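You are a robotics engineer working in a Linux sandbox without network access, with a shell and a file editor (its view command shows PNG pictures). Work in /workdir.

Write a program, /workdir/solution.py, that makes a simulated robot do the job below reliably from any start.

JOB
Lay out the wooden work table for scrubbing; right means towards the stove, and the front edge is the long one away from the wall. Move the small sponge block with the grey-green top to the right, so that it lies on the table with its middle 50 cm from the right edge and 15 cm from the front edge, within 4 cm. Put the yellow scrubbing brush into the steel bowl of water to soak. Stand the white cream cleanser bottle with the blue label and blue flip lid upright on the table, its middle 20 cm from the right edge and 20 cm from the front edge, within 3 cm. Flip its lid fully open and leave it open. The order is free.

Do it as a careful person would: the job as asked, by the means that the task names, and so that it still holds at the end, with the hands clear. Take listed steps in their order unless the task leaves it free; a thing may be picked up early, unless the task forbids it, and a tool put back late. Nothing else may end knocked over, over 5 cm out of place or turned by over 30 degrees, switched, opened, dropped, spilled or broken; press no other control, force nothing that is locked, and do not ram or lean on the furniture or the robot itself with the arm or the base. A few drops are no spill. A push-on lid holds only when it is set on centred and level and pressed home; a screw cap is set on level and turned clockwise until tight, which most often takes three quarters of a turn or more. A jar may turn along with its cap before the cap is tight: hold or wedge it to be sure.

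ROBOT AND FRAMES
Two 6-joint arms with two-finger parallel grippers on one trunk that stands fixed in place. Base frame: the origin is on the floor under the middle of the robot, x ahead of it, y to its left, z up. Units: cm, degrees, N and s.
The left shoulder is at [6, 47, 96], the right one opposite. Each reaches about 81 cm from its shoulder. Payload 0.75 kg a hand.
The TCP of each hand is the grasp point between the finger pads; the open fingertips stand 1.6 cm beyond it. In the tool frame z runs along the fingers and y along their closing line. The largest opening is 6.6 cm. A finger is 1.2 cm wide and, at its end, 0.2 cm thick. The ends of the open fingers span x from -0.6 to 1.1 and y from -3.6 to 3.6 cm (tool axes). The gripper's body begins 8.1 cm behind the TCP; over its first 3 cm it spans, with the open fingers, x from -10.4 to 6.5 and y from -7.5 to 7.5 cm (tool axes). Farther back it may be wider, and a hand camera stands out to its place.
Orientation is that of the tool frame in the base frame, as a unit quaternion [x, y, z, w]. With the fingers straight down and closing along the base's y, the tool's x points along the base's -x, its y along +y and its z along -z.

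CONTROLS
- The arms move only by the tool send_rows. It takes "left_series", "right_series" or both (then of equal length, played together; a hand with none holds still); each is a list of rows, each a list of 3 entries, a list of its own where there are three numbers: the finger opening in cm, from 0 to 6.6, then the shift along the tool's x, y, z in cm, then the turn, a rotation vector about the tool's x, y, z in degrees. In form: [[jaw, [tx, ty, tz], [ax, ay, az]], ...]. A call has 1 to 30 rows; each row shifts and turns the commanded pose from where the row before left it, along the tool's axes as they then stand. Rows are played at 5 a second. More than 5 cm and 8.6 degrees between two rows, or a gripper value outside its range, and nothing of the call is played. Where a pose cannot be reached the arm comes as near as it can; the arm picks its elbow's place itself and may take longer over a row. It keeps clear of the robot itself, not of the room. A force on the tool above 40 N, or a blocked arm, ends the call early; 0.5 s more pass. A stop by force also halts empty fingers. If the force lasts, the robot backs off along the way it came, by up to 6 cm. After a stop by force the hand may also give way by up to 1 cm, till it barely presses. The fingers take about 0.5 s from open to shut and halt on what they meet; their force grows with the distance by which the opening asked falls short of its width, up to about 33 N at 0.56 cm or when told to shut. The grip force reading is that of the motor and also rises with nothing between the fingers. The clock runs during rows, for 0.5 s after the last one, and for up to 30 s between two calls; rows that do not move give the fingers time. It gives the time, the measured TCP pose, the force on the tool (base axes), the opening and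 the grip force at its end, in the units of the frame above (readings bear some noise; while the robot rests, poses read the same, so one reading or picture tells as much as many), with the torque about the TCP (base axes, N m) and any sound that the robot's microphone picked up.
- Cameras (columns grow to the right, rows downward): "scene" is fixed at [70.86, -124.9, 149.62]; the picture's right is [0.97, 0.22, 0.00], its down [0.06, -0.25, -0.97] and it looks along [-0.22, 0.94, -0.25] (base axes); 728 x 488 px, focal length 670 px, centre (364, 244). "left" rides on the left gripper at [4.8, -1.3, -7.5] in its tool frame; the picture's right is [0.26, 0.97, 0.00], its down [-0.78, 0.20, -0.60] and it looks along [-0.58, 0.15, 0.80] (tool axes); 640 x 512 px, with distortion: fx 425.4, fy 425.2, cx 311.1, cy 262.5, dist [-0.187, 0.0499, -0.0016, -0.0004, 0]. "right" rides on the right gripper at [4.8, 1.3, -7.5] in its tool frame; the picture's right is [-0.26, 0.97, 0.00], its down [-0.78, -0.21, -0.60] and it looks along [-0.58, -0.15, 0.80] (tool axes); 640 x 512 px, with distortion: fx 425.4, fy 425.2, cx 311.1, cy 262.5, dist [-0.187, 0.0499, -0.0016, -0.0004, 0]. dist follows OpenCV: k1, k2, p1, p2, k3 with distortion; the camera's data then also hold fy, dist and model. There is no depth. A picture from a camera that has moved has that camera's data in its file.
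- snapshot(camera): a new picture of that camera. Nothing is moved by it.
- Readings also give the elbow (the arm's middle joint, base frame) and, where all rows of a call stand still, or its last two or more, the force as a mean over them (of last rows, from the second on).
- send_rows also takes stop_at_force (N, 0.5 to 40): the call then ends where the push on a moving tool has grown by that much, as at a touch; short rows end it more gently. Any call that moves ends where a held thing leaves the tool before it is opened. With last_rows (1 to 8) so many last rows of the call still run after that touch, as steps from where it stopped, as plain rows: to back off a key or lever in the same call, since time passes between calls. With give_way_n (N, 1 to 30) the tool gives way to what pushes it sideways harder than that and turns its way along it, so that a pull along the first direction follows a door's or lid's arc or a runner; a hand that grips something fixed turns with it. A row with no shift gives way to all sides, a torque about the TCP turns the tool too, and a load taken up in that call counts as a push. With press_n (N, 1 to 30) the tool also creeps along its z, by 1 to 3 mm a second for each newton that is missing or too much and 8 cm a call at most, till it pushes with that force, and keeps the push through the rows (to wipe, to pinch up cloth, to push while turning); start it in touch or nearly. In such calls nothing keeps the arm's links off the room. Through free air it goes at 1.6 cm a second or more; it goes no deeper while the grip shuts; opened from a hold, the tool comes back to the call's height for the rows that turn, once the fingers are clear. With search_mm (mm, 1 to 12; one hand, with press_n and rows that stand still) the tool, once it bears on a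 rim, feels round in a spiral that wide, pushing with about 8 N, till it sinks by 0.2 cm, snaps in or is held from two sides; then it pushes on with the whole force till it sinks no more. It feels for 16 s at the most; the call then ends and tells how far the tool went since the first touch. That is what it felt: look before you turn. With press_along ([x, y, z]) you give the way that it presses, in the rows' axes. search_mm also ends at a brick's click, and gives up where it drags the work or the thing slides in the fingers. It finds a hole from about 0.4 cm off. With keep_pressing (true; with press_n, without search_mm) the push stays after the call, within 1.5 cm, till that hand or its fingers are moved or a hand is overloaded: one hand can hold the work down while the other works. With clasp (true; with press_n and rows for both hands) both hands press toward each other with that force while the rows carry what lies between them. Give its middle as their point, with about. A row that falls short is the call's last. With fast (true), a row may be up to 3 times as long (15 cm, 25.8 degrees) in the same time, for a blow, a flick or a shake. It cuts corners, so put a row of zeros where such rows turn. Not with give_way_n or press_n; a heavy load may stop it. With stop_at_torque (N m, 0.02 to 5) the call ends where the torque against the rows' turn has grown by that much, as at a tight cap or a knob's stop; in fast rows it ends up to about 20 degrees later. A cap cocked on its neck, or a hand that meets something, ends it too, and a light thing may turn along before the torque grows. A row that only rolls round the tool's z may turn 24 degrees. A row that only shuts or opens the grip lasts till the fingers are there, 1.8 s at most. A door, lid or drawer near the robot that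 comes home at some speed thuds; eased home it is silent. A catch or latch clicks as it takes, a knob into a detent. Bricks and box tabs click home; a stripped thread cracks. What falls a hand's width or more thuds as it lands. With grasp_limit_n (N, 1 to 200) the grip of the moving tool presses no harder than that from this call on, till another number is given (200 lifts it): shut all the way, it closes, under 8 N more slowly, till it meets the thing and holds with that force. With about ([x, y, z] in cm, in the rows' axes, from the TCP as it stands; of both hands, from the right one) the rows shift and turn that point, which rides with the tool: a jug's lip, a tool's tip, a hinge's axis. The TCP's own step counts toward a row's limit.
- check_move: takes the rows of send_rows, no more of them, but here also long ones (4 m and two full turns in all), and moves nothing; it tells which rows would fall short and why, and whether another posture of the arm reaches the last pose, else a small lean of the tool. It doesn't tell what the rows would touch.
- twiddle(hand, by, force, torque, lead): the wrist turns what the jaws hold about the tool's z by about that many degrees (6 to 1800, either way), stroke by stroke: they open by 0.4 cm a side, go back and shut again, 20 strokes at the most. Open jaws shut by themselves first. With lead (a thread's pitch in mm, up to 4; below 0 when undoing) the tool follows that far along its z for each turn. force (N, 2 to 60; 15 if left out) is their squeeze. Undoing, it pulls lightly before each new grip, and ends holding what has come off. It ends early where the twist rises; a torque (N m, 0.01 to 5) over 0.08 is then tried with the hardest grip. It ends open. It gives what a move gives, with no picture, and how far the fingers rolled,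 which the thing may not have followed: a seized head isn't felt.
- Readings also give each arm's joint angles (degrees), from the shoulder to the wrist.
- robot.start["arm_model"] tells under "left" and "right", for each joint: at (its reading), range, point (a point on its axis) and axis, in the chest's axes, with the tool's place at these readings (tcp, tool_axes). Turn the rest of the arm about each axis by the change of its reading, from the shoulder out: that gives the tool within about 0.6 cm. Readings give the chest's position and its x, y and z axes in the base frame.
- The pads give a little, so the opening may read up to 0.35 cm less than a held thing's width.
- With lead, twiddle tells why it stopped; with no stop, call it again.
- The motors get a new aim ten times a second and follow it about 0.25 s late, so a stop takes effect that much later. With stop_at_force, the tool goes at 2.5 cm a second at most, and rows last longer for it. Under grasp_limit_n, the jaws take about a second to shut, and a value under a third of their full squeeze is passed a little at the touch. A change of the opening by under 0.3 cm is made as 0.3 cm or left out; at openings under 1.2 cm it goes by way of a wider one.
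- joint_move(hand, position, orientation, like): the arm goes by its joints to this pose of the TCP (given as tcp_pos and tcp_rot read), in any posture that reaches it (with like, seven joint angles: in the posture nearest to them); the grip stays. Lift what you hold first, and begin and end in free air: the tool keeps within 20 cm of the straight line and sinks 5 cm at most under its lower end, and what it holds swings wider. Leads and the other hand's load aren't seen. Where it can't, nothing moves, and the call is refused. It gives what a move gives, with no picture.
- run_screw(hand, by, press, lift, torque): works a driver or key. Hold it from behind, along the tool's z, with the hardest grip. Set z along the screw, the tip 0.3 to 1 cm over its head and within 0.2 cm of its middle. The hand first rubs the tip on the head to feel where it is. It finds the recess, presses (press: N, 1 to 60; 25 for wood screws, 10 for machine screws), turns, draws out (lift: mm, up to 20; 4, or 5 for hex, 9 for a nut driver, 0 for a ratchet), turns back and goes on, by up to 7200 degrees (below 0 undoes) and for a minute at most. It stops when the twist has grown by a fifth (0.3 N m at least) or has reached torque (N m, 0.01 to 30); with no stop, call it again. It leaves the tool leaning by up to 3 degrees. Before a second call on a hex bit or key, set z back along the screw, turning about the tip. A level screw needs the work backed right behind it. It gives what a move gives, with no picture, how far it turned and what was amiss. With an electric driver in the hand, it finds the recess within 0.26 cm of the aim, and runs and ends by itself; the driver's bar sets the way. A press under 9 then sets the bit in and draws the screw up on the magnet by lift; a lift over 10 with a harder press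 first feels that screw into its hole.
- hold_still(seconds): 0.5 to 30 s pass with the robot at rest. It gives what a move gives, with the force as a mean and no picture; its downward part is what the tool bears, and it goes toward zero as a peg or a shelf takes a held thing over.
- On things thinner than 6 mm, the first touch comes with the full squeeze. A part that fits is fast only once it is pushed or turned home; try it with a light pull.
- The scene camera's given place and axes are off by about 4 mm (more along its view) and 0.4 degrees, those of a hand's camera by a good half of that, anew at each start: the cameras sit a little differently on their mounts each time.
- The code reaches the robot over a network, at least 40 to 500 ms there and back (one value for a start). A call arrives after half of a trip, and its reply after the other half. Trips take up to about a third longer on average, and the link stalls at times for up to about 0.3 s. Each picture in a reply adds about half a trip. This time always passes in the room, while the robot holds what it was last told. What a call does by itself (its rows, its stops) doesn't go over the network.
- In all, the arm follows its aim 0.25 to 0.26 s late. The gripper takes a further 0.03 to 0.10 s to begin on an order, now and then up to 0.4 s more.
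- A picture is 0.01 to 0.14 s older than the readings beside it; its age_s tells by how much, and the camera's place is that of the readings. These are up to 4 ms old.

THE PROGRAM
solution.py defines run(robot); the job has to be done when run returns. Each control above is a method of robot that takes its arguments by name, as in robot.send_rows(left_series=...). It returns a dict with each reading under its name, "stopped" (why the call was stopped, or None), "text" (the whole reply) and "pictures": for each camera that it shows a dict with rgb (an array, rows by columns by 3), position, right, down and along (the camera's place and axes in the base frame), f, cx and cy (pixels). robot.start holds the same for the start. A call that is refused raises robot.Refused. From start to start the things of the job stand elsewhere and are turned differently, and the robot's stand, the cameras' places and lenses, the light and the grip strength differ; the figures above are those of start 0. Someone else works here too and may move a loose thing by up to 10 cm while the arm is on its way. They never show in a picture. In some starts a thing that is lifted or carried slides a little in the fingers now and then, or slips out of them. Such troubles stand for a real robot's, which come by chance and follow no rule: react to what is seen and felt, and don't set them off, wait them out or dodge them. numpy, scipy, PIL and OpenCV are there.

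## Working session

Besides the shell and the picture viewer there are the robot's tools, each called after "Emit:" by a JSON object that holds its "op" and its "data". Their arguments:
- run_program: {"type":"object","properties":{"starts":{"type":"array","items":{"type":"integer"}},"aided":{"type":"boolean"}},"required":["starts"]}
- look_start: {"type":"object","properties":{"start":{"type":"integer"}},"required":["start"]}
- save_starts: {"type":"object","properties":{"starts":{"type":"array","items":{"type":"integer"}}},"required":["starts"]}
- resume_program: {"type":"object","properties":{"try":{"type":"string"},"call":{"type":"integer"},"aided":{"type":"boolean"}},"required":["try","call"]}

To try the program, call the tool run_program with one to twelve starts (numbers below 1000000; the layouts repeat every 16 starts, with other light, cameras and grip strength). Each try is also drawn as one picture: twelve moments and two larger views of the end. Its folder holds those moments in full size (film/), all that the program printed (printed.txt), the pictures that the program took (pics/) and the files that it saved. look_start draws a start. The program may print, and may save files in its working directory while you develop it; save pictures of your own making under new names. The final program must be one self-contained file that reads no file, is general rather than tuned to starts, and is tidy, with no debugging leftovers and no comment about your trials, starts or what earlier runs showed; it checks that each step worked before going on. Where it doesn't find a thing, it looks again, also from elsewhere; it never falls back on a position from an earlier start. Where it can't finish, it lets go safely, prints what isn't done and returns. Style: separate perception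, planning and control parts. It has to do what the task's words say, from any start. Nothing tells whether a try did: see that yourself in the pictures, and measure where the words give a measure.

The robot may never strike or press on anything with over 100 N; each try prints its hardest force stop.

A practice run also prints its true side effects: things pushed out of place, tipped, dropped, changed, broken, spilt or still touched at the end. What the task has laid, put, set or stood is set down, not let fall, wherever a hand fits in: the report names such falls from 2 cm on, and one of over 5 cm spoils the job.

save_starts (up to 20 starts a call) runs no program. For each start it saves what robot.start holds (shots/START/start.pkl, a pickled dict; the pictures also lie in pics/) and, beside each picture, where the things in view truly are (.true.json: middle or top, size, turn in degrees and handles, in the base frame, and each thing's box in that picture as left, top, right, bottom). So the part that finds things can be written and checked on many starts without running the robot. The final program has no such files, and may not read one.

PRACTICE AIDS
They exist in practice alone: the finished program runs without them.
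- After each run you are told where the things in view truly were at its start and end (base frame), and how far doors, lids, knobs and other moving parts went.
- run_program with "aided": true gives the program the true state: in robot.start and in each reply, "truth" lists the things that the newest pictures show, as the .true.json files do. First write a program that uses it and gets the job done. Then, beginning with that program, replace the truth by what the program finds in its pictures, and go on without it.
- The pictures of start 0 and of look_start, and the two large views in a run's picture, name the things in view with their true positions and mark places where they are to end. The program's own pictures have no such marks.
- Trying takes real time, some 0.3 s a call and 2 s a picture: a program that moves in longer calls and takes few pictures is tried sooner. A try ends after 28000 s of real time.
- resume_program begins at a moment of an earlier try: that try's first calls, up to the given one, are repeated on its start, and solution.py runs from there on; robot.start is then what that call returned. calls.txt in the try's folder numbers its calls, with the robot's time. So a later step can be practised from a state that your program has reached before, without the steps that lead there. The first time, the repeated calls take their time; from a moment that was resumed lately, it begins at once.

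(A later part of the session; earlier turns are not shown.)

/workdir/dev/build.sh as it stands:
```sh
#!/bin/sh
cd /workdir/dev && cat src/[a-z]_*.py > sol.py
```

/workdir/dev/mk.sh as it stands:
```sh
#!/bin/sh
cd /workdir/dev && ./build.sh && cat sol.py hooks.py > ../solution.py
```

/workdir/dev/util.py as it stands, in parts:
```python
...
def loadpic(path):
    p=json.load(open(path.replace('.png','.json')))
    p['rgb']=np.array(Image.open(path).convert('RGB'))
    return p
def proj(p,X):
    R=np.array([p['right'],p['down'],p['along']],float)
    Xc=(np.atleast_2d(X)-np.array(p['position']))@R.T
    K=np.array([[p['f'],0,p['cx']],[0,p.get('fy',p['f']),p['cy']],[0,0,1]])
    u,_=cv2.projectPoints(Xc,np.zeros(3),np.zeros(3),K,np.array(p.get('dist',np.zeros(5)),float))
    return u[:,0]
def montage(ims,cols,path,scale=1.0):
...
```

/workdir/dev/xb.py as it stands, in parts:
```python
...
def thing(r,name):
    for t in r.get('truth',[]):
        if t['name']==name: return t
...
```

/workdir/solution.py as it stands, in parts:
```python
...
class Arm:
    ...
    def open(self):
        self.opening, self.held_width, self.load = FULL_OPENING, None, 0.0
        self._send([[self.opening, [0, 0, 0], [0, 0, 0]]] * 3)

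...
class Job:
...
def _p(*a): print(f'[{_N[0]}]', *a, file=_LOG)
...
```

```bash
cd /workdir/dev; cat > hack_slip.py <<'E'

# practice only: drop the load in mid-carry, to exercise the recovery
_carry, _left = Job.carry, {'brush': 1, 'sponge': 1}
def _c(s, arm, thing, grip, tool):
    n = thing.kind.name
    if arm.side == 'left' and _left[n]:
        _left[n] = 0
        share = np.random.default_rng(int(abs(arm.pose[0, 3]) * 1000)).uniform(0.25, 0.85)
        def follow(path, pace=3.0):
            del arm.follow
            k = max(int(share * len(path)), 1)
            arm.follow(path[:k], pace); _p('DROP', n, arm.pose[:3, 3]); print('drop', n, arm.pose[:3, 3].round(1))
            arm.robot.send_rows(left_series=[[6.6, [0, 0, 0], [0, 0, 0]]] * 4)
            arm.robot.send_rows(left_series=[[0.0, [0, 0, 0], [0, 0, 0]]] * 2)
            arm.follow(path[k:k + 2], pace)
            arm.follow(path[k:], pace)
        arm.follow = follow
    _carry(s, arm, thing, grip, tool)
Job.carry = _c
_MAXT = 8
E
./mk.sh; cat hack_slip.py >> ../solution.py; python3 -c "
import ast; ast.parse(open('/workdir/solution.py').read())"
```

```text
(no output)
```

Emit:
{"op": "run_program", "data": {"starts": [0,2,3,5,9,12], "aided": true}}

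```text
start 0: the program ran to its end; ended at 476 s after 215 calls; force stops 0; side effects: none; picture: runs/024_start0/film.png
truly, at the start (base frame, cm): white scrub sponge middle [41.0, 48.5, 91.4]; work table top [61.0, 23.5, 90.0], turned -90.0 degrees; scrubbing brush middle [33.3, -7.9, 94.2], turned -24.0 degrees; steel mixing bowl middle [68.0, 26.4, 95.0], turned 91.0 degrees; cream cleanser middle [53.6, -1.7, 100.3], turned -90.0 degrees; cream cleanser flip lid middle [53.6, -1.7, 111.0], turned to -0.0 degrees (shut 0.0, open 150.0)
truly, at the end (base frame, cm): white scrub sponge middle [39.5, 12.0, 91.4]; work table top [61.0, 23.5, 90.0], turned -90.0 degrees; scrubbing brush middle [68.1, 26.3, 97.6], turned -25.0 degrees; steel mixing bowl middle [68.0, 26.4, 95.0], turned 92.0 degrees; cream cleanser middle [43.8, -16.6, 100.3], turned -59.0 degrees; cream cleanser flip lid middle [47.2, -14.5, 111.4], turned to 150.0 degrees (shut 0.0, open 150.0)
truly, parts that move: cream cleanser flip lid turns from 0 (shut) to 150 (open) degrees: -0 at the start, -0 to 150 on the way, 150 at the end; right table drawer slides from 0 (shut) to 360 (open) mm: 0 at the start, 0 to 0 on the way, 0 at the end; kitchen cleaner spray bottle trigger turns from 0 (shut) to 20 (open) degrees: -0 at the start, -0 to -0 on the way, -0 at the end; cooktop spray trigger turns from 0 (shut) to 24 (open) degrees: -0 at the start, -0 to -0 on the way, -0 at the end
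drop brush [ 41.3  20.3 111.8]
brush: it slipped out of the fingers
drop sponge [39.1 28.8 95. ]
sponge: it slipped out of the fingers
The table is laid out.

start 2: the program ran to its end; ended at 445 s after 186 calls; force stops 0; side effects: none; picture: runs/024_start2/film.png
truly, at the start (base frame, cm): white scrub sponge middle [41.0, 48.5, 91.4]; scrubbing brush middle [30.7, -13.0, 94.2], turned 72.0 degrees; steel mixing bowl middle [58.9, 21.7, 95.0], turned -155.0 degrees; cream cleanser middle [47.3, 0.1, 100.3], turned -90.0 degrees; cream cleanser flip lid middle [47.3, 0.1, 111.0], turned to -0.0 degrees (shut 0.0, open 150.0)
truly, at the end (base frame, cm): white scrub sponge middle [38.5, 11.3, 91.4]; scrubbing brush middle [58.5, 22.3, 95.2], turned 163.0 degrees; steel mixing bowl middle [58.8, 21.8, 95.0], turned -154.0 degrees; cream cleanser middle [44.9, -16.5, 100.3], turned -64.0 degrees; cream cleanser flip lid middle [48.4, -14.8, 111.4], turned to 150.0 degrees (shut 0.0, open 150.0)
truly, parts that move: cream cleanser flip lid turns from 0 (shut) to 150 (open) degrees: -0 at the start, -0 to 150 on the way, 150 at the end; kitchen cleaner spray bottle trigger turns from 0 (shut) to 20 (open) degrees: -0 at the start, -0 to -0 on the way, -0 at the end
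drop brush [ 35.8   4.6 107.8]
brush: it slipped out of the fingers
drop sponge [35.3 19.7 94.6]
sponge: it slipped out of the fingers
The table is laid out.

start 3: the program ran to its end; ended at 461 s after 214 calls; force stops 0; side effects: none; picture: runs/024_start3/film.png
truly, at the start (base frame, cm): white scrub sponge middle [46.0, 43.5, 91.4]; work table top [66.0, 18.5, 90.0], turned -90.0 degrees; scrubbing brush middle [49.1, -20.4, 94.2], turned -113.0 degrees; steel mixing bowl middle [69.8, 19.8, 95.0], turned 66.0 degrees; cream cleanser middle [51.4, -5.6, 100.3], turned -90.0 degrees; cream cleanser flip lid middle [51.4, -5.6, 111.0], turned to -0.0 degrees (shut 0.0, open 150.0)
truly, at the end (base frame, cm): white scrub sponge middle [45.2, 8.8, 91.4]; work table top [66.0, 18.5, 90.0], turned -90.0 degrees; scrubbing brush middle [69.8, 19.8, 97.6], turned -12.0 degrees; steel mixing bowl middle [69.8, 19.8, 95.0], turned 66.0 degrees; cream cleanser middle [49.2, -23.7, 100.3], turned -67.0 degrees; cream cleanser flip lid middle [52.8, -22.2, 111.4], turned to 150.0 degrees (shut 0.0, open 150.0)
truly, parts that move: cream cleanser flip lid turns from 0 (shut) to 150 (open) degrees: -0 at the start, -0 to 150 on the way, 150 at the end; cooktop spray trigger turns from 0 (shut) to 24 (open) degrees: -0 at the start, -0 to -0 on the way, -0 at the end; kitchen cleaner spray bottle trigger turns from 0 (shut) to 20 (open) degrees: -0 at the start, -0 to -0 on the way, -0 at the end
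drop brush [ 42.   24.1 113.6]
brush: it slipped out of the fingers
drop sponge [46.2 27.3 94.6]
sponge: it slipped out of the fingers
The table is laid out.

start 5: the program ran to its end; ended at 790 s after 274 calls; force stops 0; side effects: brush was dropped, not set down; scrubbing brush was let fall 13 cm into its place; picture: runs/024_start5/film.png
truly, at the start (base frame, cm): white scrub sponge middle [41.0, 48.5, 91.4]; work table top [61.0, 23.5, 90.0], turned -90.0 degrees; scrubbing brush middle [47.1, -23.8, 94.2], turned 141.0 degrees; steel mixing bowl middle [53.1, 23.5, 95.0], turned 43.0 degrees; cream cleanser middle [49.7, -1.6, 100.3], turned -90.0 degrees; cream cleanser flip lid middle [49.7, -1.6, 111.0], turned to -0.0 degrees (shut 0.0, open 150.0)
truly, at the end (base frame, cm): white scrub sponge middle [41.0, 48.5, 91.4]; work table top [61.0, 23.5, 90.0], turned -90.0 degrees; scrubbing brush middle [42.1, 13.4, 94.2], turned -45.0 degrees; steel mixing bowl middle [53.2, 23.6, 95.0], turned 42.0 degrees; cream cleanser middle [45.1, -18.3, 100.3], turned -59.0 degrees; cream cleanser flip lid middle [48.5, -16.3, 111.4], turned to 150.0 degrees (shut 0.0, open 150.0); blue microfiber cloth middle [67.7, -15.9, 90.6], its own corners [[61.2, -33.3, 90.3], [62.5, -33.2, 91.0], [58.1, -1.3, 90.9], [57.9, -1.2, 90.3]], 52% lying open
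truly, parts that move: cream cleanser flip lid turns from 0 (shut) to 150 (open) degrees: -0 at the start, -0 to 150 on the way, 150 at the end; cooktop spray trigger turns from 0 (shut) to 24 (open) degrees: -0 at the start, -0 to -0 on the way, -0 at the end; kitchen cleaner spray bottle trigger turns from 0 (shut) to 20 (open) degrees: -0 at the start, -0 to -0 on the way, -0 at the end
drop brush [ 40.4  14.9 112.9]
brush: it slipped out of the fingers
brush: the left hand can't take the brush to the bowl
brush: there is no clear way
brush: there is no clear way
brush: there is no clear way
sponge: the left hand can't take the sponge
sponge: the left hand can't take the sponge
sponge: the left hand can't take the sponge
CUT OFF at call 274

start 9: the program ran to its end; ended at 487 s after 223 calls; force stops 0; side effects: none; picture: runs/024_start9/film.png
truly, at the start (base frame, cm): white scrub sponge middle [41.0, 48.5, 91.4]; scrubbing brush middle [31.1, -24.3, 94.2], turned 5.0 degrees; steel mixing bowl middle [62.2, 27.7, 95.0], turned 3.0 degrees; cream cleanser middle [46.8, -1.4, 100.3], turned -90.0 degrees; cream cleanser flip lid middle [46.8, -1.4, 111.0], turned to -0.0 degrees (shut 0.0, open 150.0)
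truly, at the end (base frame, cm): white scrub sponge middle [39.4, 12.9, 91.4]; work table top [61.0, 23.5, 90.0], turned -90.0 degrees; scrubbing brush middle [62.1, 27.8, 97.6], turned -24.0 degrees; steel mixing bowl middle [62.2, 27.7, 95.0], turned 3.0 degrees; cream cleanser middle [43.8, -16.7, 100.3], turned -58.0 degrees; cream cleanser flip lid middle [47.1, -14.6, 111.4], turned to 150.0 degrees (shut 0.0, open 150.0)
truly, parts that move: cream cleanser flip lid turns from 0 (shut) to 150 (open) degrees: -0 at the start, -0 to 150 on the way, 150 at the end; cooktop spray trigger turns from 0 (shut) to 24 (open) degrees: -0 at the start, -0 to -0 on the way, -0 at the end; right table drawer slides from 0 (shut) to 360 (open) mm: 0 at the start, 0 to 0 on the way, 0 at the end; kitchen cleaner spray bottle trigger turns from 0 (shut) to 20 (open) degrees: -0 at the start, -0 to -0 on the way, -0 at the end
drop brush [ 34.7  18.7 107.2]
brush: it slipped out of the fingers
drop sponge [39.2 32.2 94.8]
sponge: it slipped out of the fingers
The table is laid out.

start 12: the program ran to its end; ended at 633 s after 270 calls; force stops 1, the hardest at 40 N; side effects: none; picture: runs/024_start12/film.png
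truly, at the start (base frame, cm): white scrub sponge middle [46.0, 43.5, 91.4]; scrubbing brush middle [53.7, -16.3, 94.2], turned 179.0 degrees; steel mixing bowl middle [61.3, 15.6, 95.0], turned 107.0 degrees; cream cleanser middle [55.8, -5.3, 100.3], turned -90.0 degrees; cream cleanser flip lid middle [55.8, -5.3, 111.0], turned to -0.0 degrees (shut 0.0, open 150.0)
truly, at the end (base frame, cm): white scrub sponge middle [44.0, 6.9, 91.4]; scrubbing brush middle [61.5, 15.2, 97.6], turned -34.0 degrees; steel mixing bowl middle [61.5, 15.4, 95.0], turned 108.0 degrees; cream cleanser middle [49.6, -22.4, 100.3], turned -47.0 degrees; cream cleanser flip lid middle [52.5, -19.7, 111.4], turned to 150.0 degrees (shut 0.0, open 150.0)
truly, parts that move: cream cleanser flip lid turns from 0 (shut) to 150 (open) degrees: -0 at the start, -0 to 150 on the way, 150 at the end; cooktop spray trigger turns from 0 (shut) to 24 (open) degrees: -0 at the start, -0 to -0 on the way, -0 at the end; right table drawer slides from 0 (shut) to 360 (open) mm: 0 at the start, 0 to 0 on the way, 0 at the end; left table drawer slides from 0 (shut) to 360 (open) mm: 0 at the start, 0 to 0 on the way, 0 at the end
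drop brush [ 32.   10.5 103.6]
brush: it slipped out of the fingers
stop 130 3 (left hand): the force on the tool passed its limit at 40 
bottle: the arm is held up
drop sponge [42.5 40.8 94.7]
sponge: it slipped out of the fingers
The table is laid out.
```

```bash
cd /workdir/runs; sed -n '/DROP/,$p' 024_start5/log.txt | grep -v "detect b[or].* 0\.[0-4]" | cut -c1-175 | head -75
```

```text
[53] DROP brush [ 40.5  14.9 112.9]
[54] SOUND heard: thud
[56] TROUBLE it slipped out of the fingers
[56] == recover
[57]     left open [ 41.3  16.8 114.3]  q [ 4. 73. -6. 76.] w 6.59
[57] == brush_soaks
[57] route left to [ 44.  30. 130.] n52 gap 4.5 zmax 130 (0.0s)
[59] detect sponge 0.98 [40.6 48.4 91. ] h85 t0  skew [-0.7 -0.1 -0.1] true [41.0, 48.5, 91.4]  tilt 
[59] route left to [ 37.3  31.3 126. ] n16 gap 4.5 zmax 130 (0.0s)
[61] confirm bowl 0.89 [52.6 23.7 90.3] h2 t0 skew [-1.2  0.2 -0.2] true [53.1, 23.5, 95.0] 43.0 tilt 0
[61] brush_in False (0.0s)
[61] == brush_soaks False 
[61] == soak_brush
[61] route right to [ 38. -22. 130.] n47 gap 4.5 zmax 130 (0.0s)
[63] detect brush 0.70 [43.7 17.3 90. ] h136 t0  skew [ 1.8 -0.2 -2.4] true [43.3, 13.9, 94.2] -37.0 tilt 0
[63] detect brush 0.85 [43.5 13.  90.5] h-41 t0  skew [-0.6  0.7 -2.6] true [43.3, 13.9, 94.2] -37.0 tilt 0
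[63] detect bottle 0.96 [48.9 -2.6 90.9] h2 t0  skew [ 0.9  0.6 -2.5] true [49.7, -1.6, 100.3] -90.0 tilt 0 lid -0.0
[63] route right to [ 38.5   3.6 117.5] n83 gap 4.5 zmax 130 (0.0s)
[66] detect brush 0.93 [42.8 13.4 90.9] h-38 t0  skew [ 2.1  1.3 -2.6] true [43.3, 13.9, 94.2] -37.0 tilt 0
[66] detect brush 0.59 [42.8 14.  90.2] h139 t0  skew [ 1.4  1.4 -2.6] true [43.3, 13.9, 94.2] -37.0 tilt 0
[66] detect brush 0.76 [43.6 12.4 91.3] h-35 t0  skew [ 0.7  1.  -2.6] true [43.3, 13.9, 94.2] -37.0 tilt 0
[66] best_pick left 0.00  (0.1s)
[66] == hand_brush_over
[66] best_pick right 0.00  (0.1s)
[66] best_pick left 0.00  (0.1s)
[66] TROUBLE the left hand can't take the brush to the bowl
[66] == recover
[66] == brush_soaks
[66] route left to [ 44.  30. 130.] n16 gap 4.5 zmax 130 (0.0s)
[68] detect sponge 0.98 [40.5 48.5 91.2] h-95 t0  skew [-0.6  0.1 -0. ] true [41.0, 48.5, 91.4]  tilt 
[68] route left to [ 37.3  31.3 126. ] n16 gap 4.5 zmax 129 (0.0s)
[70] confirm bowl 0.90 [52.7 23.7 90.3] h3 t0 skew [-1.1 -0.   0.1] true [53.1, 23.5, 95.0] 43.0 tilt 0
[70] brush_in False (0.0s)
[70] == brush_soaks False 
[70] == soak_brush
[70] route right to [ 38. -22. 130.] n83 gap 4.5 zmax 130 (0.0s)
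[73] detect brush 0.89 [42.4 12.2 90.5] h-37 t0  skew [ 0.   1.1 -2.8] true [43.3, 13.9, 94.2] -37.0 tilt 0
[73] detect brush 0.69 [43.8 17.8 90.3] h139 t0  skew [ 1.9 -1.1 -2.6] true [43.3, 13.9, 94.2] -37.0 tilt 0
[73] detect brush 0.82 [43.7 12.7 90.4] h-41 t0  skew [-0.9  0.5 -2.8] true [43.3, 13.9, 94.2] -37.0 tilt 0
[73] detect bottle 0.96 [48.8 -2.7 91. ] h1 t0  skew [ 0.9  0.6 -2.7] true [49.7, -1.6, 100.3] -90.0 tilt 0 lid -0.0
[73] route right to [ 38.6   3.6 117.3] n83 gap 4.5 zmax 130 (0.0s)
[76] detect brush 0.94 [42.8 13.2 91. ] h-38 t0  skew [ 1.7  1.2 -2.7] true [43.3, 13.9, 94.2] -37.0 tilt 0
[76] best_pick left 0.00 at [40.  15.4 98. ] head -3 pitch 52 x [-0.6  0.7 -0.5] -> at [ 52.3  27.3 102.6] head -49 pitch 52 x [ 0.1  0.9 -0.5] (0.1s)
[76] == hand_brush_over
[76] best_pick right 0.00  (0.1s)
[76] best_pick left 0.00 at [40.  15.4 98. ] head -3 pitch 52 x [-0.6  0.7 -0.5] -> at [ 52.3  27.3 102.6] head -49 pitch 52 x [ 0.1  0.9 -0.5] (0.1s)
[76] route right to [ 30. -47. 116.] n47 gap 4.5 zmax 117 (0.0s)
[77] route left to [ 28.5  21.  103.1] n37 gap 4.5 zmax 126 (0.0s)
[79] confirm brush 0.91 [44.  14.3 90.1] h-39 t0 skew [ 0.8  1.1 -0.2] true [43.3, 13.9, 94.2] -37.0 tilt 0
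[81]     left move [ 38.6  16.6 100.5] err [ 0.1 -0.1 -0.1] q [  2. 107.  38.  51.] w 6.59
[82] fit brush 0.96 [43.1 14.4 90.3] h-38 t0  skew [ 0.7  0.3 -0.4] true [43.3, 13.9, 94.2] -37.0 tilt 0
[83]     left move [ 37.4  16.9 100.7] err [-0.2  0.1 -0.2] q [  1. 107.  37.  53.] w 6.59
[84]     left move [40.3 16.8 96.9] err [-0.   0.1 -0.4] q [  7. 107.  39.  47.] w 6.59
[85]     left close [40.5 16.7 96.9]  q [  7. 107.  40.  47.] w 2.22
[87]     left move [40.4 16.8 99.8] err [-0.1  0.1  0.1] q [  5. 104.  37.  51.] w 2.18
[87] == bowl_stayed
[88] peeking [-17.4   4.7   2. ] 0 (0.1s)
[88] route None (0.3s)
[88] TROUBLE there is no clear way
[88] == recover
[94]     left rest [40.7 16.8 96.8]  q [  7. 107.  41.  46.] w 2.15
[94]     left lower [40.7 16.8 96.8]  q [  7. 107.  41.  46.] w 2.15
[95]     left open [40.6 16.7 96.8]  q [  7. 107.  41.  46.] w 6.51
[96]     left move [ 35.   17.1 103.4] err [-0.1  0.1 -0.4] q [ -3. 106.  36.  60.] w 6.59
[96] == brush_soaks
[96] route left to [ 44.  30. 130.] n39 gap 4.5 zmax 130 (0.0s)
[98] detect sponge 0.98 [40.6 48.3 90.6] h85 t0  skew [-1.2 -0.2 -0. ] true [41.0, 48.5, 91.4]  tilt 
[98] route left to [ 37.4  31.4 126. ] n16 gap 4.5 zmax 130 (0.0s)
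[100] confirm bowl 0.94 [52.7 23.8 90.2] h0 t0 skew [-1.2  0.2 -0.1] true [53.2, 23.6, 95.0] 42.0 tilt 0
[100] brush_in False (0.0s)
[100] == brush_soaks False 
[100] == soak_brush
[100] route right to [ 38. -22. 130.] n47 gap 4.5 zmax 130 (0.0s)
[102] detect brush 0.89 [41.  12.3 91. ] h-42 t0  skew [ 0.6  1.4 -2.5] true [42.3, 13.7, 94.2] -42.0 tilt 0
[102] detect brush 0.81 [42.6 12.7 90.4] h-44 t0  skew [-0.5  0.5 -2.6] true [42.3, 13.7, 94.2] -42.0 tilt 0
```

```bash
cd /workdir/runs; grep -B22 -A22 STOP 024_start12/log.txt | cut -c1-170
```

```text
[98]     right move [ 55.4 -13.  104.9] err [ 0.  -0.  -0.1] q [31. 81. 94. 63.] w 6.6
[99] fit bottle 0.90 [56.9 -6.8 91.4] h1 t0  skew [-3.5  1.1  1.4] true [55.8, -5.3, 100.3] -90.0 tilt 0 lid -0.0
[100]     right move [ 56.  -13.2 105. ] err [ 0.1 -0.1 -0.1] q [31. 81. 95. 62.] w 6.6
[102]     right move [ 57.   -6.7 103.7] err [ 0.1  0.1 -0.2] q [39. 70. 95. 56.] w 6.6
[103]     right close [ 57.   -6.7 103.8]  q [39. 70. 95. 56.] w 4.52
[104]     right rest [ 56.9  -6.7 103.7]  q [38. 70. 94. 56.] w 4.52
[104] == carry_bottle
[104] pivot_before_sweep 0 (0.3s)
[105]     right rest [ 56.9  -6.7 103.8]  q [38. 70. 94. 56.] w 4.52
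[113]     right rest [ 44.5  -2.9 104. ]  q [38. 69. 85. 78.] w 4.52
[113]     right lower [ 44.5  -2.9 104. ]  q [38. 69. 85. 78.] w 4.52
[113] == flip_lid
[113] route left to [ 44.    6.2 110.3] n29 gap 4.5 zmax 116 (0.0s)
[114] == lid_is_open
[115] read_cap bottle 0.98 [42.4 -1.9 90. ] h31 t3 0 skew [ 0.5 -2.1 -0.2] true [43.4, -2.0, 100.3] -60.0 tilt 1 lid -0.0
[115] == lid_is_open False 
[118]     left move [ 43.2   3.2 109. ] err [ 0.   0.  -0.3] q [ 17.  91. -90.  50.] w 6.53
[118] == lid_is_open
[119] read_cap bottle 0.97 [42.8 -1.8 89.9] h21 t2 0 skew [ 1.1 -3.1 -0.8] true [43.4, -2.0, 100.3] -60.0 tilt 1 lid -0.0
[119] == lid_is_open False 
[123]     left move [ 43.4  -1.3 108.4] err [-0.2 -0.1  0.1] q [ 23.  85. -91.  45.] w 6.53
[129]     left push_up [ 45.   -1.  108.9]  q [ 26.  72. -68.  49.] w 6.56
[130] STOP stopped in row 3 (left hand): the force on the tool passed its limit at 40 N (the readings are from after the stop); the commanded pose is now the mea
[130] TROUBLE the arm is held up
[130]     left move [ 44.7  -0.2 108.7] err [ 0.2 -7.5 -3.7] q [ 25.  74. -68.  50.] w 6.53
[130] == recover
[131]     left _realign [ 44.8  -0.2 108.5]  q [ 25.  74. -68.  50.] w 6.56
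[132]     left move [ 44.3   8.1 111.7] err [ 0.   0.  -0.5] q [ 14.  84. -69.  59.] w 6.53
[135]     right rest [ 44.8  -2.7 104.1]  q [39. 70. 87. 78.] w 4.52
[135]     right lower [ 44.8  -2.7 104.1]  q [39. 70. 87. 78.] w 4.52
[136]     right open [ 44.8  -2.6 104. ]  q [39. 70. 87. 78.] w 6.6
[137]     right move [ 48.1 -10.9 105.5] err [0.2 0.1 0. ] q [36. 71. 84. 87.] w 6.6
[137] == bottle_stands
[137] route right to [ 38. -22. 130.] n39 gap 4.5 zmax 130 (0.0s)
[139] detect bottle 0.96 [42.5 -3.2 90.5] h29 t0  skew [-1.2 -1.1 -1.7] true [43.2, -2.9, 100.3] -63.0 tilt 0 lid -0.0
[139] == bottle_stands False None
[139] == stand_bottle
[139] route left to [ 44.  30. 130.] n64 gap 4.5 zmax 130 (0.0s)
[141] detect bowl 0.82 [61.2 15.7 90.3] h-1 t0  skew [ 3.1 -1.1 -2.6] true [61.5, 15.4, 95.0] 108.0 tilt 0
[141] detect sponge 0.96 [45.4 43.2 89.3] h86 t0  skew [ 2.4 -1.1 -2.6] true [46.0, 43.5, 91.4]  tilt 
[141] route left to [ 30.  47. 116.] n46 gap 4.5 zmax 131 (0.0s)
[142] route right to [ 46.  -13.7 114.6] n32 gap 4.5 zmax 131 (0.0s)
[144] confirm bottle 0.88 [43.9 -4.2 91.6] h26 t0 skew [-5.   0.8  0.2] true [43.2, -2.9, 100.3] -63.0 tilt 0 lid -0.0
[145]     right move [ 45.8 -10.2 105. ] err [ 0.1  0.2 -0.2] q [31. 81. 87. 83.] w 6.6
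[146] fit bottle 0.76 [44.5 -4.  91.3] h26 t0  skew [-4.6  1.   0.3] true [43.2, -2.9, 100.3] -63.0 tilt 0 lid -0.0
```

```bash
cd /workdir/runs; for r in 022_start57 019_start27 024_start12; do echo $r; sed -n '/== flip_lid/,/== carry_bottle/p' $r/log.txt | grep -v "lid_is_open\|route\|detect\|==" | cut -c1-150 | head -32; done; echo; for f in 02[234]*/log.txt; do grep -B1 push_up $f | awk '{printf "%s ", $0}' | sed 's/  */ /g; s/err \[[^]]*\]//; s/w 6[.0-9]*//g' | cut -c1-150; echo; done
```

```text
022_start57
[86] read_cap bottle 0.97 [44.8 -3.9 89.8] h9 t1 0 skew [-0.5  0.6  0.3] true [45.0, -3.4, 100.3] -81.0 tilt 1 lid -0.0
[89]     left move [ 44.3   0.6 108.9] err [ 0.   0.  -0.2] q [ 22.  84. -87.  48.] w 6.57
[90] read_cap bottle 0.98 [44.7 -4.2 90. ] h10 t1 0 skew [-0.9  1.   0.2] true [45.0, -3.4, 100.3] -81.0 tilt 1 lid -0.0
[93]     left move [ 44.8  -4.  108.2] err [ 0.1  0.1 -0.2] q [ 28.  75. -85.  43.] w 6.57
[96]     left push_up [ 46.8  -3.9 111.5]  q [ 30.  65. -76.  46.] w 6.57
[99]     left move [ 51.5  -3.5 116.2] err [ 0.1 -0.   0.1] q [ 42.  37. -65.  55.] w 6.57
[100]     left move [ 50.6   5.3 118.2] err [-0.2 -0.   0.1] q [ 26.  60. -73.  60.] w 6.57
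[101]     left move [ 44.    4.6 110. ] err [ 0.1 -0.1 -0.3] q [ 16.  91. -87.  51.] w 6.57
[102]     right open [ 44.7  -3.3 102. ]  q [34. 78. 85. 69.] w 6.57
[103]     right close [ 44.7  -3.2 102.1]  q [34. 78. 85. 69.] w 4.46
[104]     right rest [ 44.7  -3.2 102.1]  q [34. 78. 85. 69.] w 4.46
[105] read_cap bottle 0.97 [44.8 -4.2 89.9] h10 t1 0 skew [-1.3  1.2  0.6] true [45.1, -3.5, 100.3] -81.0 tilt 1 lid -0.0
[109]     left move [ 44.6   0.4 109.4] err [0.1 0.1 0.1] q [ 22.  83. -86.  47.] w 6.57
[110] read_cap bottle 0.98 [44.8 -4.6 90. ] h10 t0 0 skew [-1.1  1.5  0.8] true [45.1, -3.5, 100.3] -81.0 tilt 1 lid -0.0
[114]     left move [ 44.7  -4.1 108.4] err [-0.1  0.1 -0. ] q [ 29.  74. -85.  44.] w 6.57
[116]     left push_up [ 47.3  -3.9 111.4]  q [ 32.  63. -76.  47.] w 6.57
[119]     left move [ 51.7  -3.7 115.4] err [ 0.1 -0.1 -0.7] q [ 43.  36. -65.  56.] w 6.57
[120]     left move [ 51.2   5.1 116.7] err [ 0.2  0.  -0.5] q [ 27.  60. -73.  60.] w 6.57
[121]     left move [ 44.2   4.6 110.3] err [ 0.1 -0.  -0. ] q [ 17.  89. -86.  51.] w 6.57
[122]     right open [ 44.8  -3.3 101.9]  q [34. 78. 84. 69.] w 6.55
[124]     right close [ 44.6  -3.1 102. ]  q [34. 79. 85. 69.] w 4.45
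[125]     right rest [ 44.6  -3.1 102. ]  q [34. 79. 85. 69.] w 4.45
[126] read_cap bottle 0.93 [44.8 -3.9 89.9] h10 t1 150 skew [-1.9  1.6  2.2] true [45.0, -3.5, 100.3] -81.0 tilt 1 lid 150.0
019_start27
[66] read_cap bottle 0.98 [44.3 -2.5 90.3] h16 t0 0 skew [-0.2  0.1 -0. ] true [44.7, -2.2, 100.3] -75.0 tilt 0 lid -0.0
[68]     left move [ 44.2   2.2 109.5] err [ 0.1  0.  -0.2] q [ 19.  87. -88.  49.] w 6.6
[69] read_cap bottle 0.97 [44.5 -2.6 90.3] h16 t0 0 skew [-0.   0.2  0.2] true [44.7, -2.2, 100.3] -75.0 tilt 0 lid -0.0
[73]     left move [ 44.5  -2.3 108.9] err [-0.2 -0.1  0.2] q [ 26.  79. -88.  45.] w 6.6
[75]     left push_up [ 46.6  -1.9 111.6]  q [ 27.  70. -79.  48.] w 6.6
[77]     left move [ 51.5  -1.5 115.6] err [ 0.1  0.1 -0.7] q [ 37.  47. -70.  54.] w 6.6
[78]     left move [ 50.5   7.2 117. ] err [-0.2 -0.1 -0.6] q [ 24.  66. -75.  61.] w 6.6
[79]     left move [ 43.9   6.7 110.3] err [-0.   0.2 -0.3] q [ 14.  93. -87.  53.] w 6.6
[80]     right open [ 45.2  -2.8 105.2]  q [35. 71. 85. 74.] w 6.56
[81]     right close [ 45.2  -2.8 105.3]  q [35. 71. 85. 74.] w 4.45
[82]     right rest [ 45.2  -2.8 105.3]  q [35. 71. 85. 74.] w 4.45
[83] read_cap bottle 0.97 [44.4 -2.5 90.3] h16 t1 0 skew [-0.4  0.2  0.2] true [44.9, -2.4, 100.3] -75.0 tilt 0 lid -0.0
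[86]     left move [ 44.3   2.  109.6] err [ 0.1  0.  -0. ] q [ 20.  86. -87.  49.] w 6.6
[87] read_cap bottle 0.98 [44.7 -2.9 90.3] h16 t0 0 skew [-0.2  0.3  0.3] true [44.9, -2.4, 100.3] -75.0 tilt 0 lid -0.0
[92]     left move [ 45.3  -1.9 108.4] err [ 0.4  0.5 -0.3] q [ 26.  79. -87.  45.] w 6.6
[93]     left push_up [ 46.7  -2.2 111.6]  q [ 28.  68. -79.  49.] w 6.6
[96]     left move [ 51.6  -1.8 116.5] err [-0.1  0.   0.1] q [ 38.  42. -68.  56.] w 6.6
[97]     left move [ 50.8   7.  118. ] err [-0.1  0.1 -0.5] q [ 24.  63. -74.  61.] w 6.6
[98]     left move [ 44.1   6.4 110.1] err [ 0.   0.1 -0.5] q [ 15.  92. -87.  53.] w 6.6
[99]     right open [ 45.3  -2.8 105.2]  q [35. 71. 85. 74.] w 6.56
[100]     right close [ 45.3  -2.8 105.1]  q [35. 71. 85. 73.] w 4.45
[101]     right rest [ 45.3  -2.8 105.1]  q [35. 71. 85. 74.] w 4.45
[102] read_cap bottle 0.93 [45.4 -2.7 90.2] h16 t0 150 skew [-0.   0.4  4.9] true [44.9, -2.5, 100.3] -75.0 tilt 0 lid 150.0
024_start12
[115] read_cap bottle 0.98 [42.4 -1.9 90. ] h31 t3 0 skew [ 0.5 -2.1 -0.2] true [43.4, -2.0, 100.3] -60.0 tilt 1 lid -0.0
[118]     left move [ 43.2   3.2 109. ] err [ 0.   0.  -0.3] q [ 17.  91. -90.  50.] w 6.53
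[119] read_cap bottle 0.97 [42.8 -1.8 89.9] h21 t2 0 skew [ 1.1 -3.1 -0.8] true [43.4, -2.0, 100.3] -60.0 tilt 1 lid -0.0
[123]     left move [ 43.4  -1.3 108.4] err [-0.2 -0.1  0.1] q [ 23.  85. -91.  45.] w 6.53
[129]     left push_up [ 45.   -1.  108.9]  q [ 26.  72. -68.  49.] w 6.56
[130] STOP stopped in row 3 (left hand): the force on the tool passed its limit at 40 N (the readings are from after the stop); the commanded pose is 
[130] TROUBLE the arm is held up
[130]     left move [ 44.7  -0.2 108.7] err [ 0.2 -7.5 -3.7] q [ 25.  74. -68.  50.] w 6.53
[131]     left _realign [ 44.8  -0.2 108.5]  q [ 25.  74. -68.  50.] w 6.56
[132]     left move [ 44.3   8.1 111.7] err [ 0.   0.  -0.5] q [ 14.  84. -69.  59.] w 6.53
[135]     right rest [ 44.8  -2.7 104.1]  q [39. 70. 87. 78.] w 4.52
[135]     right lower [ 44.8  -2.7 104.1]  q [39. 70. 87. 78.] w 4.52
[136]     right open [ 44.8  -2.6 104. ]  q [39. 70. 87. 78.] w 6.6
[137]     right move [ 48.1 -10.9 105.5] err [0.2 0.1 0. ] q [36. 71. 84. 87.] w 6.6
[144] confirm bottle 0.88 [43.9 -4.2 91.6] h26 t0 skew [-5.   0.8  0.2] true [43.2, -2.9, 100.3] -63.0 tilt 0 lid -0.0
[145]     right move [ 45.8 -10.2 105. ] err [ 0.1  0.2 -0.2] q [31. 81. 87. 83.] w 6.6
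[146] fit bottle 0.76 [44.5 -4.  91.3] h26 t0  skew [-4.6  1.   0.3] true [43.2, -2.9, 100.3] -63.0 tilt 0 lid -0.0
[147]     right move [ 46.2 -10.1 104.5] err [-0.   0.1 -0.3] q [32. 80. 87. 82.] w 6.6
[148]     right move [ 44.7  -3.8 103.7] err [ 0.3  0.2 -0. ] q [35. 77. 90. 76.] w 6.6
[149]     right close [ 44.7  -3.7 103.8]  q [36. 76. 90. 76.] w 4.52
[150]     right rest [ 44.8  -3.7 103.8]  q [35. 76. 90. 75.] w 4.52
[152] read_cap bottle 0.97 [42.3 -2.6 89.9] h26 t4 0 skew [ 1.1 -2.4 -0.4] true [43.5, -2.7, 100.3] -64.0 tilt 1 lid -0.0
[153]     left move [ 43.6   2.3 108.9] err [ 0.1 -0.2 -0.3] q [ 19.  90. -92.  49.] w 6.53
[154] read_cap bottle 0.97 [42.8 -2.2 90. ] h16 t3 0 skew [ 0.4 -4.5 -1.5] true [43.6, -2.7, 100.3] -64.0 tilt 2 lid -0.0
[158]     left move [ 44.   -2.  108.2] err [ 0.1  0.1 -0.2] q [ 24.  82. -89.  43.] w 6.53
[160]     left push_up [ 45.7  -1.9 111.2]  q [ 26.  73. -79.  46.] w 6.53
[162]     left move [ 50.8  -1.6 115.1] err [ 0.2 -0.1 -0.9] q [ 35.  51. -70.  53.] w 6.53
[163]     left move [ 50.    7.3 117.1] err [-0.   0.1 -0. ] q [ 22.  68. -75.  60.] w 6.53
[164]     left move [ 43.    6.9 110.4] err [-0.1  0.2  0.1] q [ 12.  96. -88.  52.] w 6.53
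[165]     right open [ 45.   -3.6 103.8]  q [36. 76. 90. 75.] w 6.6
[166]     right close [ 44.9  -3.6 103.8]  q [36. 76. 90. 75.] w 4.49
[167]     right rest [ 45.   -3.5 103.8]  q [36. 76. 90. 75.] w 4.49

[109] left move [ 44.7 -3.8 108. ]  q [ 28. 77. -88. 43.]  [112] left push_up [ 46.8 -3.7 111.1] q [ 30. 66. -76. 46.]  

[95] left move [ 42.6 -0.9 108.5]  q [ 21. 87. -92. 44.]  [97] left push_up [ 44.7 -0.9 111.5] q [ 23. 78. -83. 46.]  

[73] left move [ 43.2 -4.7 107.3]  q [ 27. 79. -86. 40.]  [75] left push_up [ 45.2 -4.6 110.2] q [ 29. 70. -77. 43.]  

[97] left move [ 44. -3.3 108.2]  q [ 26. 79. -86. 43.]  [100] left push_up [ 46. -3.1 111.2] q [ 28. 69. -76. 45.]  

[109] left move [ 43.6 -3. 108.2]  q [ 25. 81. -88. 42.]  [111] left push_up [ 45.4 -2.6 111.1] q [ 26. 72. -79. 45.]  

[96] left move [ 42.6 -2.3 108.4]  q [ 23. 83. -88. 44.]  [99] left push_up [ 44.5 -2. 111.4] q [ 24. 74. -78. 47.]  

[75] left move [ 44.4 -2. 110.1]  q [ 24. 80. -90. 44.]  [77] left push_up [ 46.4 -1.7 112.7] q [ 26. 71. -80. 47.]  

[92] left move [ 44.6 -3.8 107.8]  q [ 27. 77. -86. 42.]  [95] left push_up [ 46.8 -3.7 111.2] q [ 29. 67. -77. 45.]  

[107] left move [ 44. -2.9 108. ]  q [ 26. 80. -88. 43.]  [109] left push_up [ 45.8 -2.8 110.8] q [ 27. 71. -79. 46.]  

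[93] left move [ 44.8 -4. 108.2]  q [ 28. 75. -85. 43.]  [96] left push_up [ 46.8 -3.9 111.5] q [ 30. 65. -76. 46.]  -- [114] left move [ 44.7 -4.1 10

[96] left move [ 45.7 -1.5 109.8]  q [ 26. 78. -90. 47.]  [98] left push_up [ 47.5 -1.3 112.6] q [ 28. 69. -82. 49.]  

[78] left move [ 44.2 -2.5 108.5]  q [ 26. 79. -87. 44.]  [80] left push_up [ 46.2 -2.5 111.4] q [ 28. 70. -78. 47.]  

[93] left move [ 43.3 -2.6 108.5]  q [ 24. 81. -89. 44.]  [95] left push_up [ 45.3 -2.5 111.5] q [ 26. 73. -81. 46.]  

[108] left move [ 43.5 -2.9 107.7]  q [ 25. 81. -88. 42.]  [110] left push_up [ 45.3 -2.6 110.7] q [ 26. 73. -79. 45.]  

[84] left move [ 44.5 -1.5 109. ]  q [ 24. 82. -90. 45.]  [86] left push_up [ 46.3 -1.4 112. ] q [ 26. 72. -81. 48.]  

[99] left move [ 45.7 -0.8 109.4]  q [ 25. 79. -88. 47.]  [101] left push_up [ 47.5 -0.8 112.4] q [ 28. 69. -80. 50.]  

[75] left move [ 44.4 -4.3 108.1]  q [ 28. 76. -85. 42.]  [78] left push_up [ 46.2 -4.1 111. ] q [ 30. 66. -76. 45.]  

[111] left move [ 42.7 -1.1 108.5]  q [ 21. 87. -92. 44.]  [113] left push_up [ 44.9 -1. 111.8] q [ 23. 77. -83. 46.]  

[75] left move [ 43.1 -4.4 107. ]  q [ 27. 79. -86. 41.]  [78] left push_up [ 45.2 -4.2 110.4] q [ 28. 69. -76. 44.]  

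[102] left move [ 43. -3.3 108.1]  q [ 25. 81. -89. 43.]  [105] left push_up [ 45.2 -3.2 111.3] q [ 27. 71. -79. 45.]  

[103] left move [ 43. -2.2 107.7]  q [ 23. 85. -92. 41.]  [105] left push_up [ 44.9 -2.3 110.9] q [ 24. 76. -82. 44.]  

[93] left move [ 42.4 -1.6 108. ]  q [ 22. 85. -90. 45.]  [96] left push_up [ 44.4 -1.3 111. ] q [ 24. 76. -79. 47.]  

[75] left move [ 45.4 -1.8 109.3]  q [ 26. 78. -88. 45.]  [77] left push_up [ 47.2 -1.8 112.2] q [ 28. 69. -79. 47.]  

[95] left move [ 44. -3.9 107.9]  q [ 27. 78. -87. 41.]  [97] left push_up [ 45.9 -3.7 110.9] q [ 28. 69. -79. 45.]  

[103] left move [ 44.5 -4.4 108. ]  q [ 28. 76. -86. 42.]  [106] left push_up [ 46.6 -4.2 111.2] q [ 30. 65. -75. 45.]  

[123] left move [ 43.4 -1.3 108.4]  q [ 23. 85. -91. 45.]  [129] left push_up [ 45. -1. 108.9] q [ 26. 72. -68. 49.]  -- [158] left move [ 44. -2. 108

[106] left move [ 42.9 -4.1 106.9]  q [ 26. 80. -86. 42.]  [108] left push_up [ 44.7 -3.8 109.6] q [ 28. 71. -77. 45.]  

[126] left move [ 44.4 -3.2 108.1]  q [ 26. 79. -87. 43.]  [129] left push_up [ 46.5 -3. 111.4] q [ 29. 67. -76. 47.]  

[196] left move [ 43.2 -1.2 108. ]  q [ 23. 84. -88. 46.]  [199] left push_up [ 45.1 -0.9 111.2] q [ 24. 75. -79. 48.]  

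[119] left move [ 44.7 -3.9 108. ]  q [ 28. 75. -85. 43.]  [122] left push_up [ 46.3 -3.6 111.2] q [ 30. 66. -75. 47.]  
```

```bash
cd /workdir; cat > solution.py <<'E'
def run(robot):
    for c in ("left", "right", "scene"):
        robot.snapshot(camera=c)
    s = robot.start
    print({k: s[k] for k in s if k.startswith("left_") or k == "right_tcp_pos"})
    print([(t["name"], t.get("centre"), t.get("tilt"), t.get("now")) for t in s.get("truth", []) if "cream" in t["name"]])
E
```

```text
(no output)
```

Emit:
{"op": "resume_program", "data": {"try": "024_start12", "call": 123, "aided": true}}

```text
start 12: the program ran to its end; ended at 310 s after 3 calls; force stops 0; side effects: cream is still touched; picture: runs/025_start12/film.png
truly, at the start (base frame, cm): white scrub sponge middle [46.0, 43.5, 91.4]; scrubbing brush middle [53.7, -16.3, 94.2], turned 179.0 degrees; steel mixing bowl middle [61.3, 15.6, 95.0], turned 107.0 degrees; cream cleanser middle [55.8, -5.3, 100.3], turned -90.0 degrees; cream cleanser flip lid middle [55.8, -5.3, 111.0], turned to -0.0 degrees (shut 0.0, open 150.0)
truly, at the end (base frame, cm): white scrub sponge middle [46.0, 43.5, 91.4]; scrubbing brush middle [61.5, 15.2, 97.6], turned -34.0 degrees; steel mixing bowl middle [61.5, 15.4, 95.0], turned 108.0 degrees; cream cleanser middle [43.5, -2.0, 100.3], turned -60.0 degrees; cream cleanser flip lid middle [43.4, -1.9, 111.1], turned to -0.0 degrees (shut 0.0, open 150.0); blue microfiber cloth middle [72.7, -20.9, 90.6], its own corners [[66.2, -38.3, 90.3], [67.5, -38.2, 91.0], [63.1, -6.3, 90.9], [62.9, -6.2, 90.3]], 52% lying open
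truly, parts that move: cream cleanser flip lid turns from 0 (shut) to 150 (open) degrees: -0 at the start, -0 to -0 on the way, -0 at the end; left table drawer slides from 0 (shut) to 360 (open) mm: 0 at the start, 0 to 0 on the way, 0 at the end
{'left_tcp_pos': [43.35, -1.27, 108.41], 'left_tcp_rot': [0.425, 0.646, -0.497, 0.393], 'left_ft_force': [-0.9, 0.1, -6.7], 'left_moment': [0.16, -0.09, 0.23], 'left_gripper_width': 6.53, 'left_finger_force': 0.0, 'left_joint angles': [38.9, 22.9, 0.0, 84.5, 91.3, 45.0, -85.1], 'left_elbow': [19.39, 36.2, 121.3], 'right_tcp_pos': [44.56, -2.86, 104.02]}
[('cream cleanser', [43.5, -2.0, 100.3], 1, None), ('cream cleanser flip lid', [43.4, -1.8, 111.1], None, -0.0)]
```

Emit:
{"op": "resume_program", "data": {"try": "024_start12", "call": 126, "aided": true}}

```text
start 12: the program ran to its end; ended at 317 s after 3 calls; force stops 0; side effects: cream is still touched; picture: runs/026_start12/film.png
truly, at the start (base frame, cm): white scrub sponge middle [46.0, 43.5, 91.4]; scrubbing brush middle [53.7, -16.3, 94.2], turned 179.0 degrees; steel mixing bowl middle [61.3, 15.6, 95.0], turned 107.0 degrees; cream cleanser middle [55.8, -5.3, 100.3], turned -90.0 degrees; cream cleanser flip lid middle [55.8, -5.3, 111.0], turned to -0.0 degrees (shut 0.0, open 150.0)
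truly, at the end (base frame, cm): white scrub sponge middle [46.0, 43.5, 91.4]; scrubbing brush middle [61.5, 15.2, 97.6], turned -34.0 degrees; steel mixing bowl middle [61.5, 15.4, 95.0], turned 108.0 degrees; cream cleanser middle [43.6, -2.0, 100.6], turned -61.0 degrees; cream cleanser flip lid middle [43.9, -1.9, 111.3], turned to -0.0 degrees (shut 0.0, open 150.0); blue microfiber cloth middle [72.7, -20.9, 90.6], its own corners [[66.2, -38.3, 90.3], [67.5, -38.2, 91.0], [63.1, -6.3, 90.9], [62.9, -6.2, 90.3]], 52% lying open
truly, parts that move: cream cleanser flip lid turns from 0 (shut) to 150 (open) degrees: -0 at the start, -0 to -0 on the way, -0 at the end
{'left_tcp_pos': [45.07, -1.31, 108.64], 'left_tcp_rot': [0.464, 0.659, -0.462, 0.37], 'left_ft_force': [-4.3, -2.1, -19.2], 'left_moment': [-0.06, -0.35, 0.35], 'left_gripper_width': 6.56, 'left_finger_force': 0.6, 'left_joint angles': [37.7, 25.8, 0.0, 75.3, 76.4, 47.5, -73.1], 'left_elbow': [20.59, 35.7, 120.4], 'right_tcp_pos': [44.85, -2.92, 104.25]}
[('cream cleanser', [43.7, -2.0, 100.5], 2, None), ('cream cleanser flip lid', [44.0, -2.0, 111.3], None, -0.0)]
```

```bash
cd /workdir/dev; ls ../runs/025_start12/pics ../runs/026_start12/pics | tail -30 | tr '\n' ' '; python3 - <<'E'
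import glob
from util import *
ims=[]
for r in ('025','026'):
    for c in ('left','right','scene'):
        f=sorted(glob.glob(f'../runs/{r}_start12/pics/*_{c}.png'))[-1]; im=np.array(Image.open(f).convert('RGB'))
        if c=='scene':
            u=proj(loadpic(f),[43.5,-2,109])[0].astype(int); im=cv2.resize(im[u[1]-50:u[1]+50,u[0]-62:u[0]+62],(640,512),interpolation=cv2.INTER_CUBIC)
        ims.append(im)
montage(ims,3,'/workdir/pics/a.png',0.8)
E
```

```text
../runs/025_start12/pics: 152_left.json 152_left.png 153_right.json 153_right.png 154_scene.json 154_scene.png  ../runs/026_start12/pics: 156_left.json 156_left.png 157_right.json 157_right.png 158_scene.json 158_scene.png 
```

View /workdir/pics/a.png

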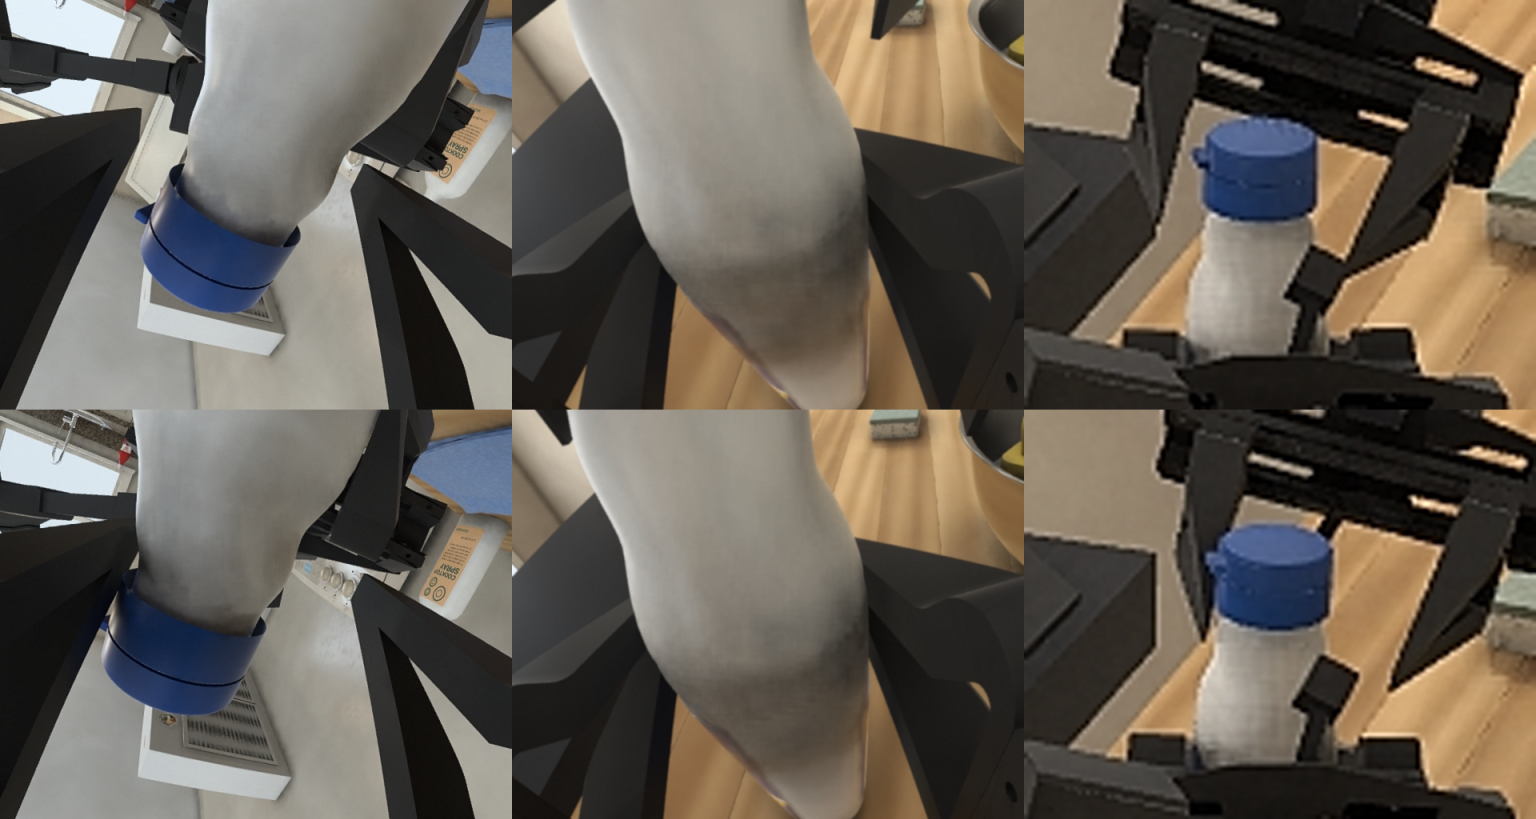

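```bash
cd /workdir/dev; cat t14.py; echo ------; cat t15.py
```

```text
from tplan import *
for s,(brush,bottle,bowl,sponge,corner) in list(lay.items())[int(sys.argv[1])::2]:
    t0=time.time()
    bottle=corner@BOTTLE_GOAL
    room=Room([apply(bottle,BOTTLE.solid),apply(bowl,BOWL.solid)])
    place=(corner@SPONGE_GOAL)[:2,3]
    grips = grips_on(SPONGE, np.eye(4), [(0, 0, 2.2)], (90, 75, 62), (0,))
    goals=sponge_goals(place,85,room)
    w,grip,goal=best_pick('left',sponge,placings('left',grips,goals,2.8,room),room); t1=time.time()
    pts=np.r_[HAND_POINTS,apply(np.linalg.inv(grip),SPONGE.solid)]
    a,b=shifted(sponge@grip,2.8*UP),shifted(goal@grip,2.8*UP)
    p=route('left',a,b,room,pts,True)
    print(s,f'{w:.2f}',g(goal@grip),'shift',goal[:2,3]-place,f'goalgap {room.clearance([b],pts):.1f}', None if p is None else (len(p),f'gap {room.clearance(p,pts):.1f} xmin {min(q[0,3] for q in p):.0f} zmax {max(q[2,3] for q in p):.0f}'),f'{t1-t0:.1f}s {time.time()-t1:.1f}s',flush=True)
------
from tplan import *
K=[brush_kind(0),brush_kind(114),brush_kind(-114)]
for k in K: print(k.solid.min(0),k.solid.max(0),[h[:3,3] for h in k.holds],k.holds[0][:3,2])
for s,(brush,bottle,bowl,sponge,corner) in list(lay.items())[int(sys.argv[1])::2]:
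  for k in K[:2]:
    t0=time.time()
    room=Room([apply(bottle,BOTTLE.solid),apply(bowl,BOWL.solid),apply(sponge,SPONGE.solid)])
    grips = grips_on(k, (90, 75, 60, 50, 42), (0, -12, 12, -24, 24))
    goals = [(1.0, frame(bowl[:3,3] + SOAKING_HEIGHT * UP, turn(z=h))) for h in range(0, 360, 12)]
    options = placings("left", grips, goals, OVER_RIM, room); t1=time.time()
    b=brush
    w,grip,goal=best_pick('left',b,options,room)
    out=f'{s} grips {len(grips)} opts {len(options)} best {max([0]+[o[0] for o in options]):.2f} direct {w:.2f}'
    spots=handover_spots(corner,k,options,room)
    if w<0.55*best_of(spots)[0]:
        w,gr,spot=best_pick('right',b,placings('right',grips,spots,2.8,room),room)
        out+=f' | right {w:.2f}'
        if gr is not None:
            b=spot; w,grip,goal=best_pick('left',b,options,room)
    if grip is not None: out+=f' | left {w:.2f} {g(goal@grip)} lean {np.degrees(np.arcsin(grip[2,1])):.0f}'
    print(out,f'({t1-t0:.0f}s {time.time()-t1:.0f}s)',flush=True)
```

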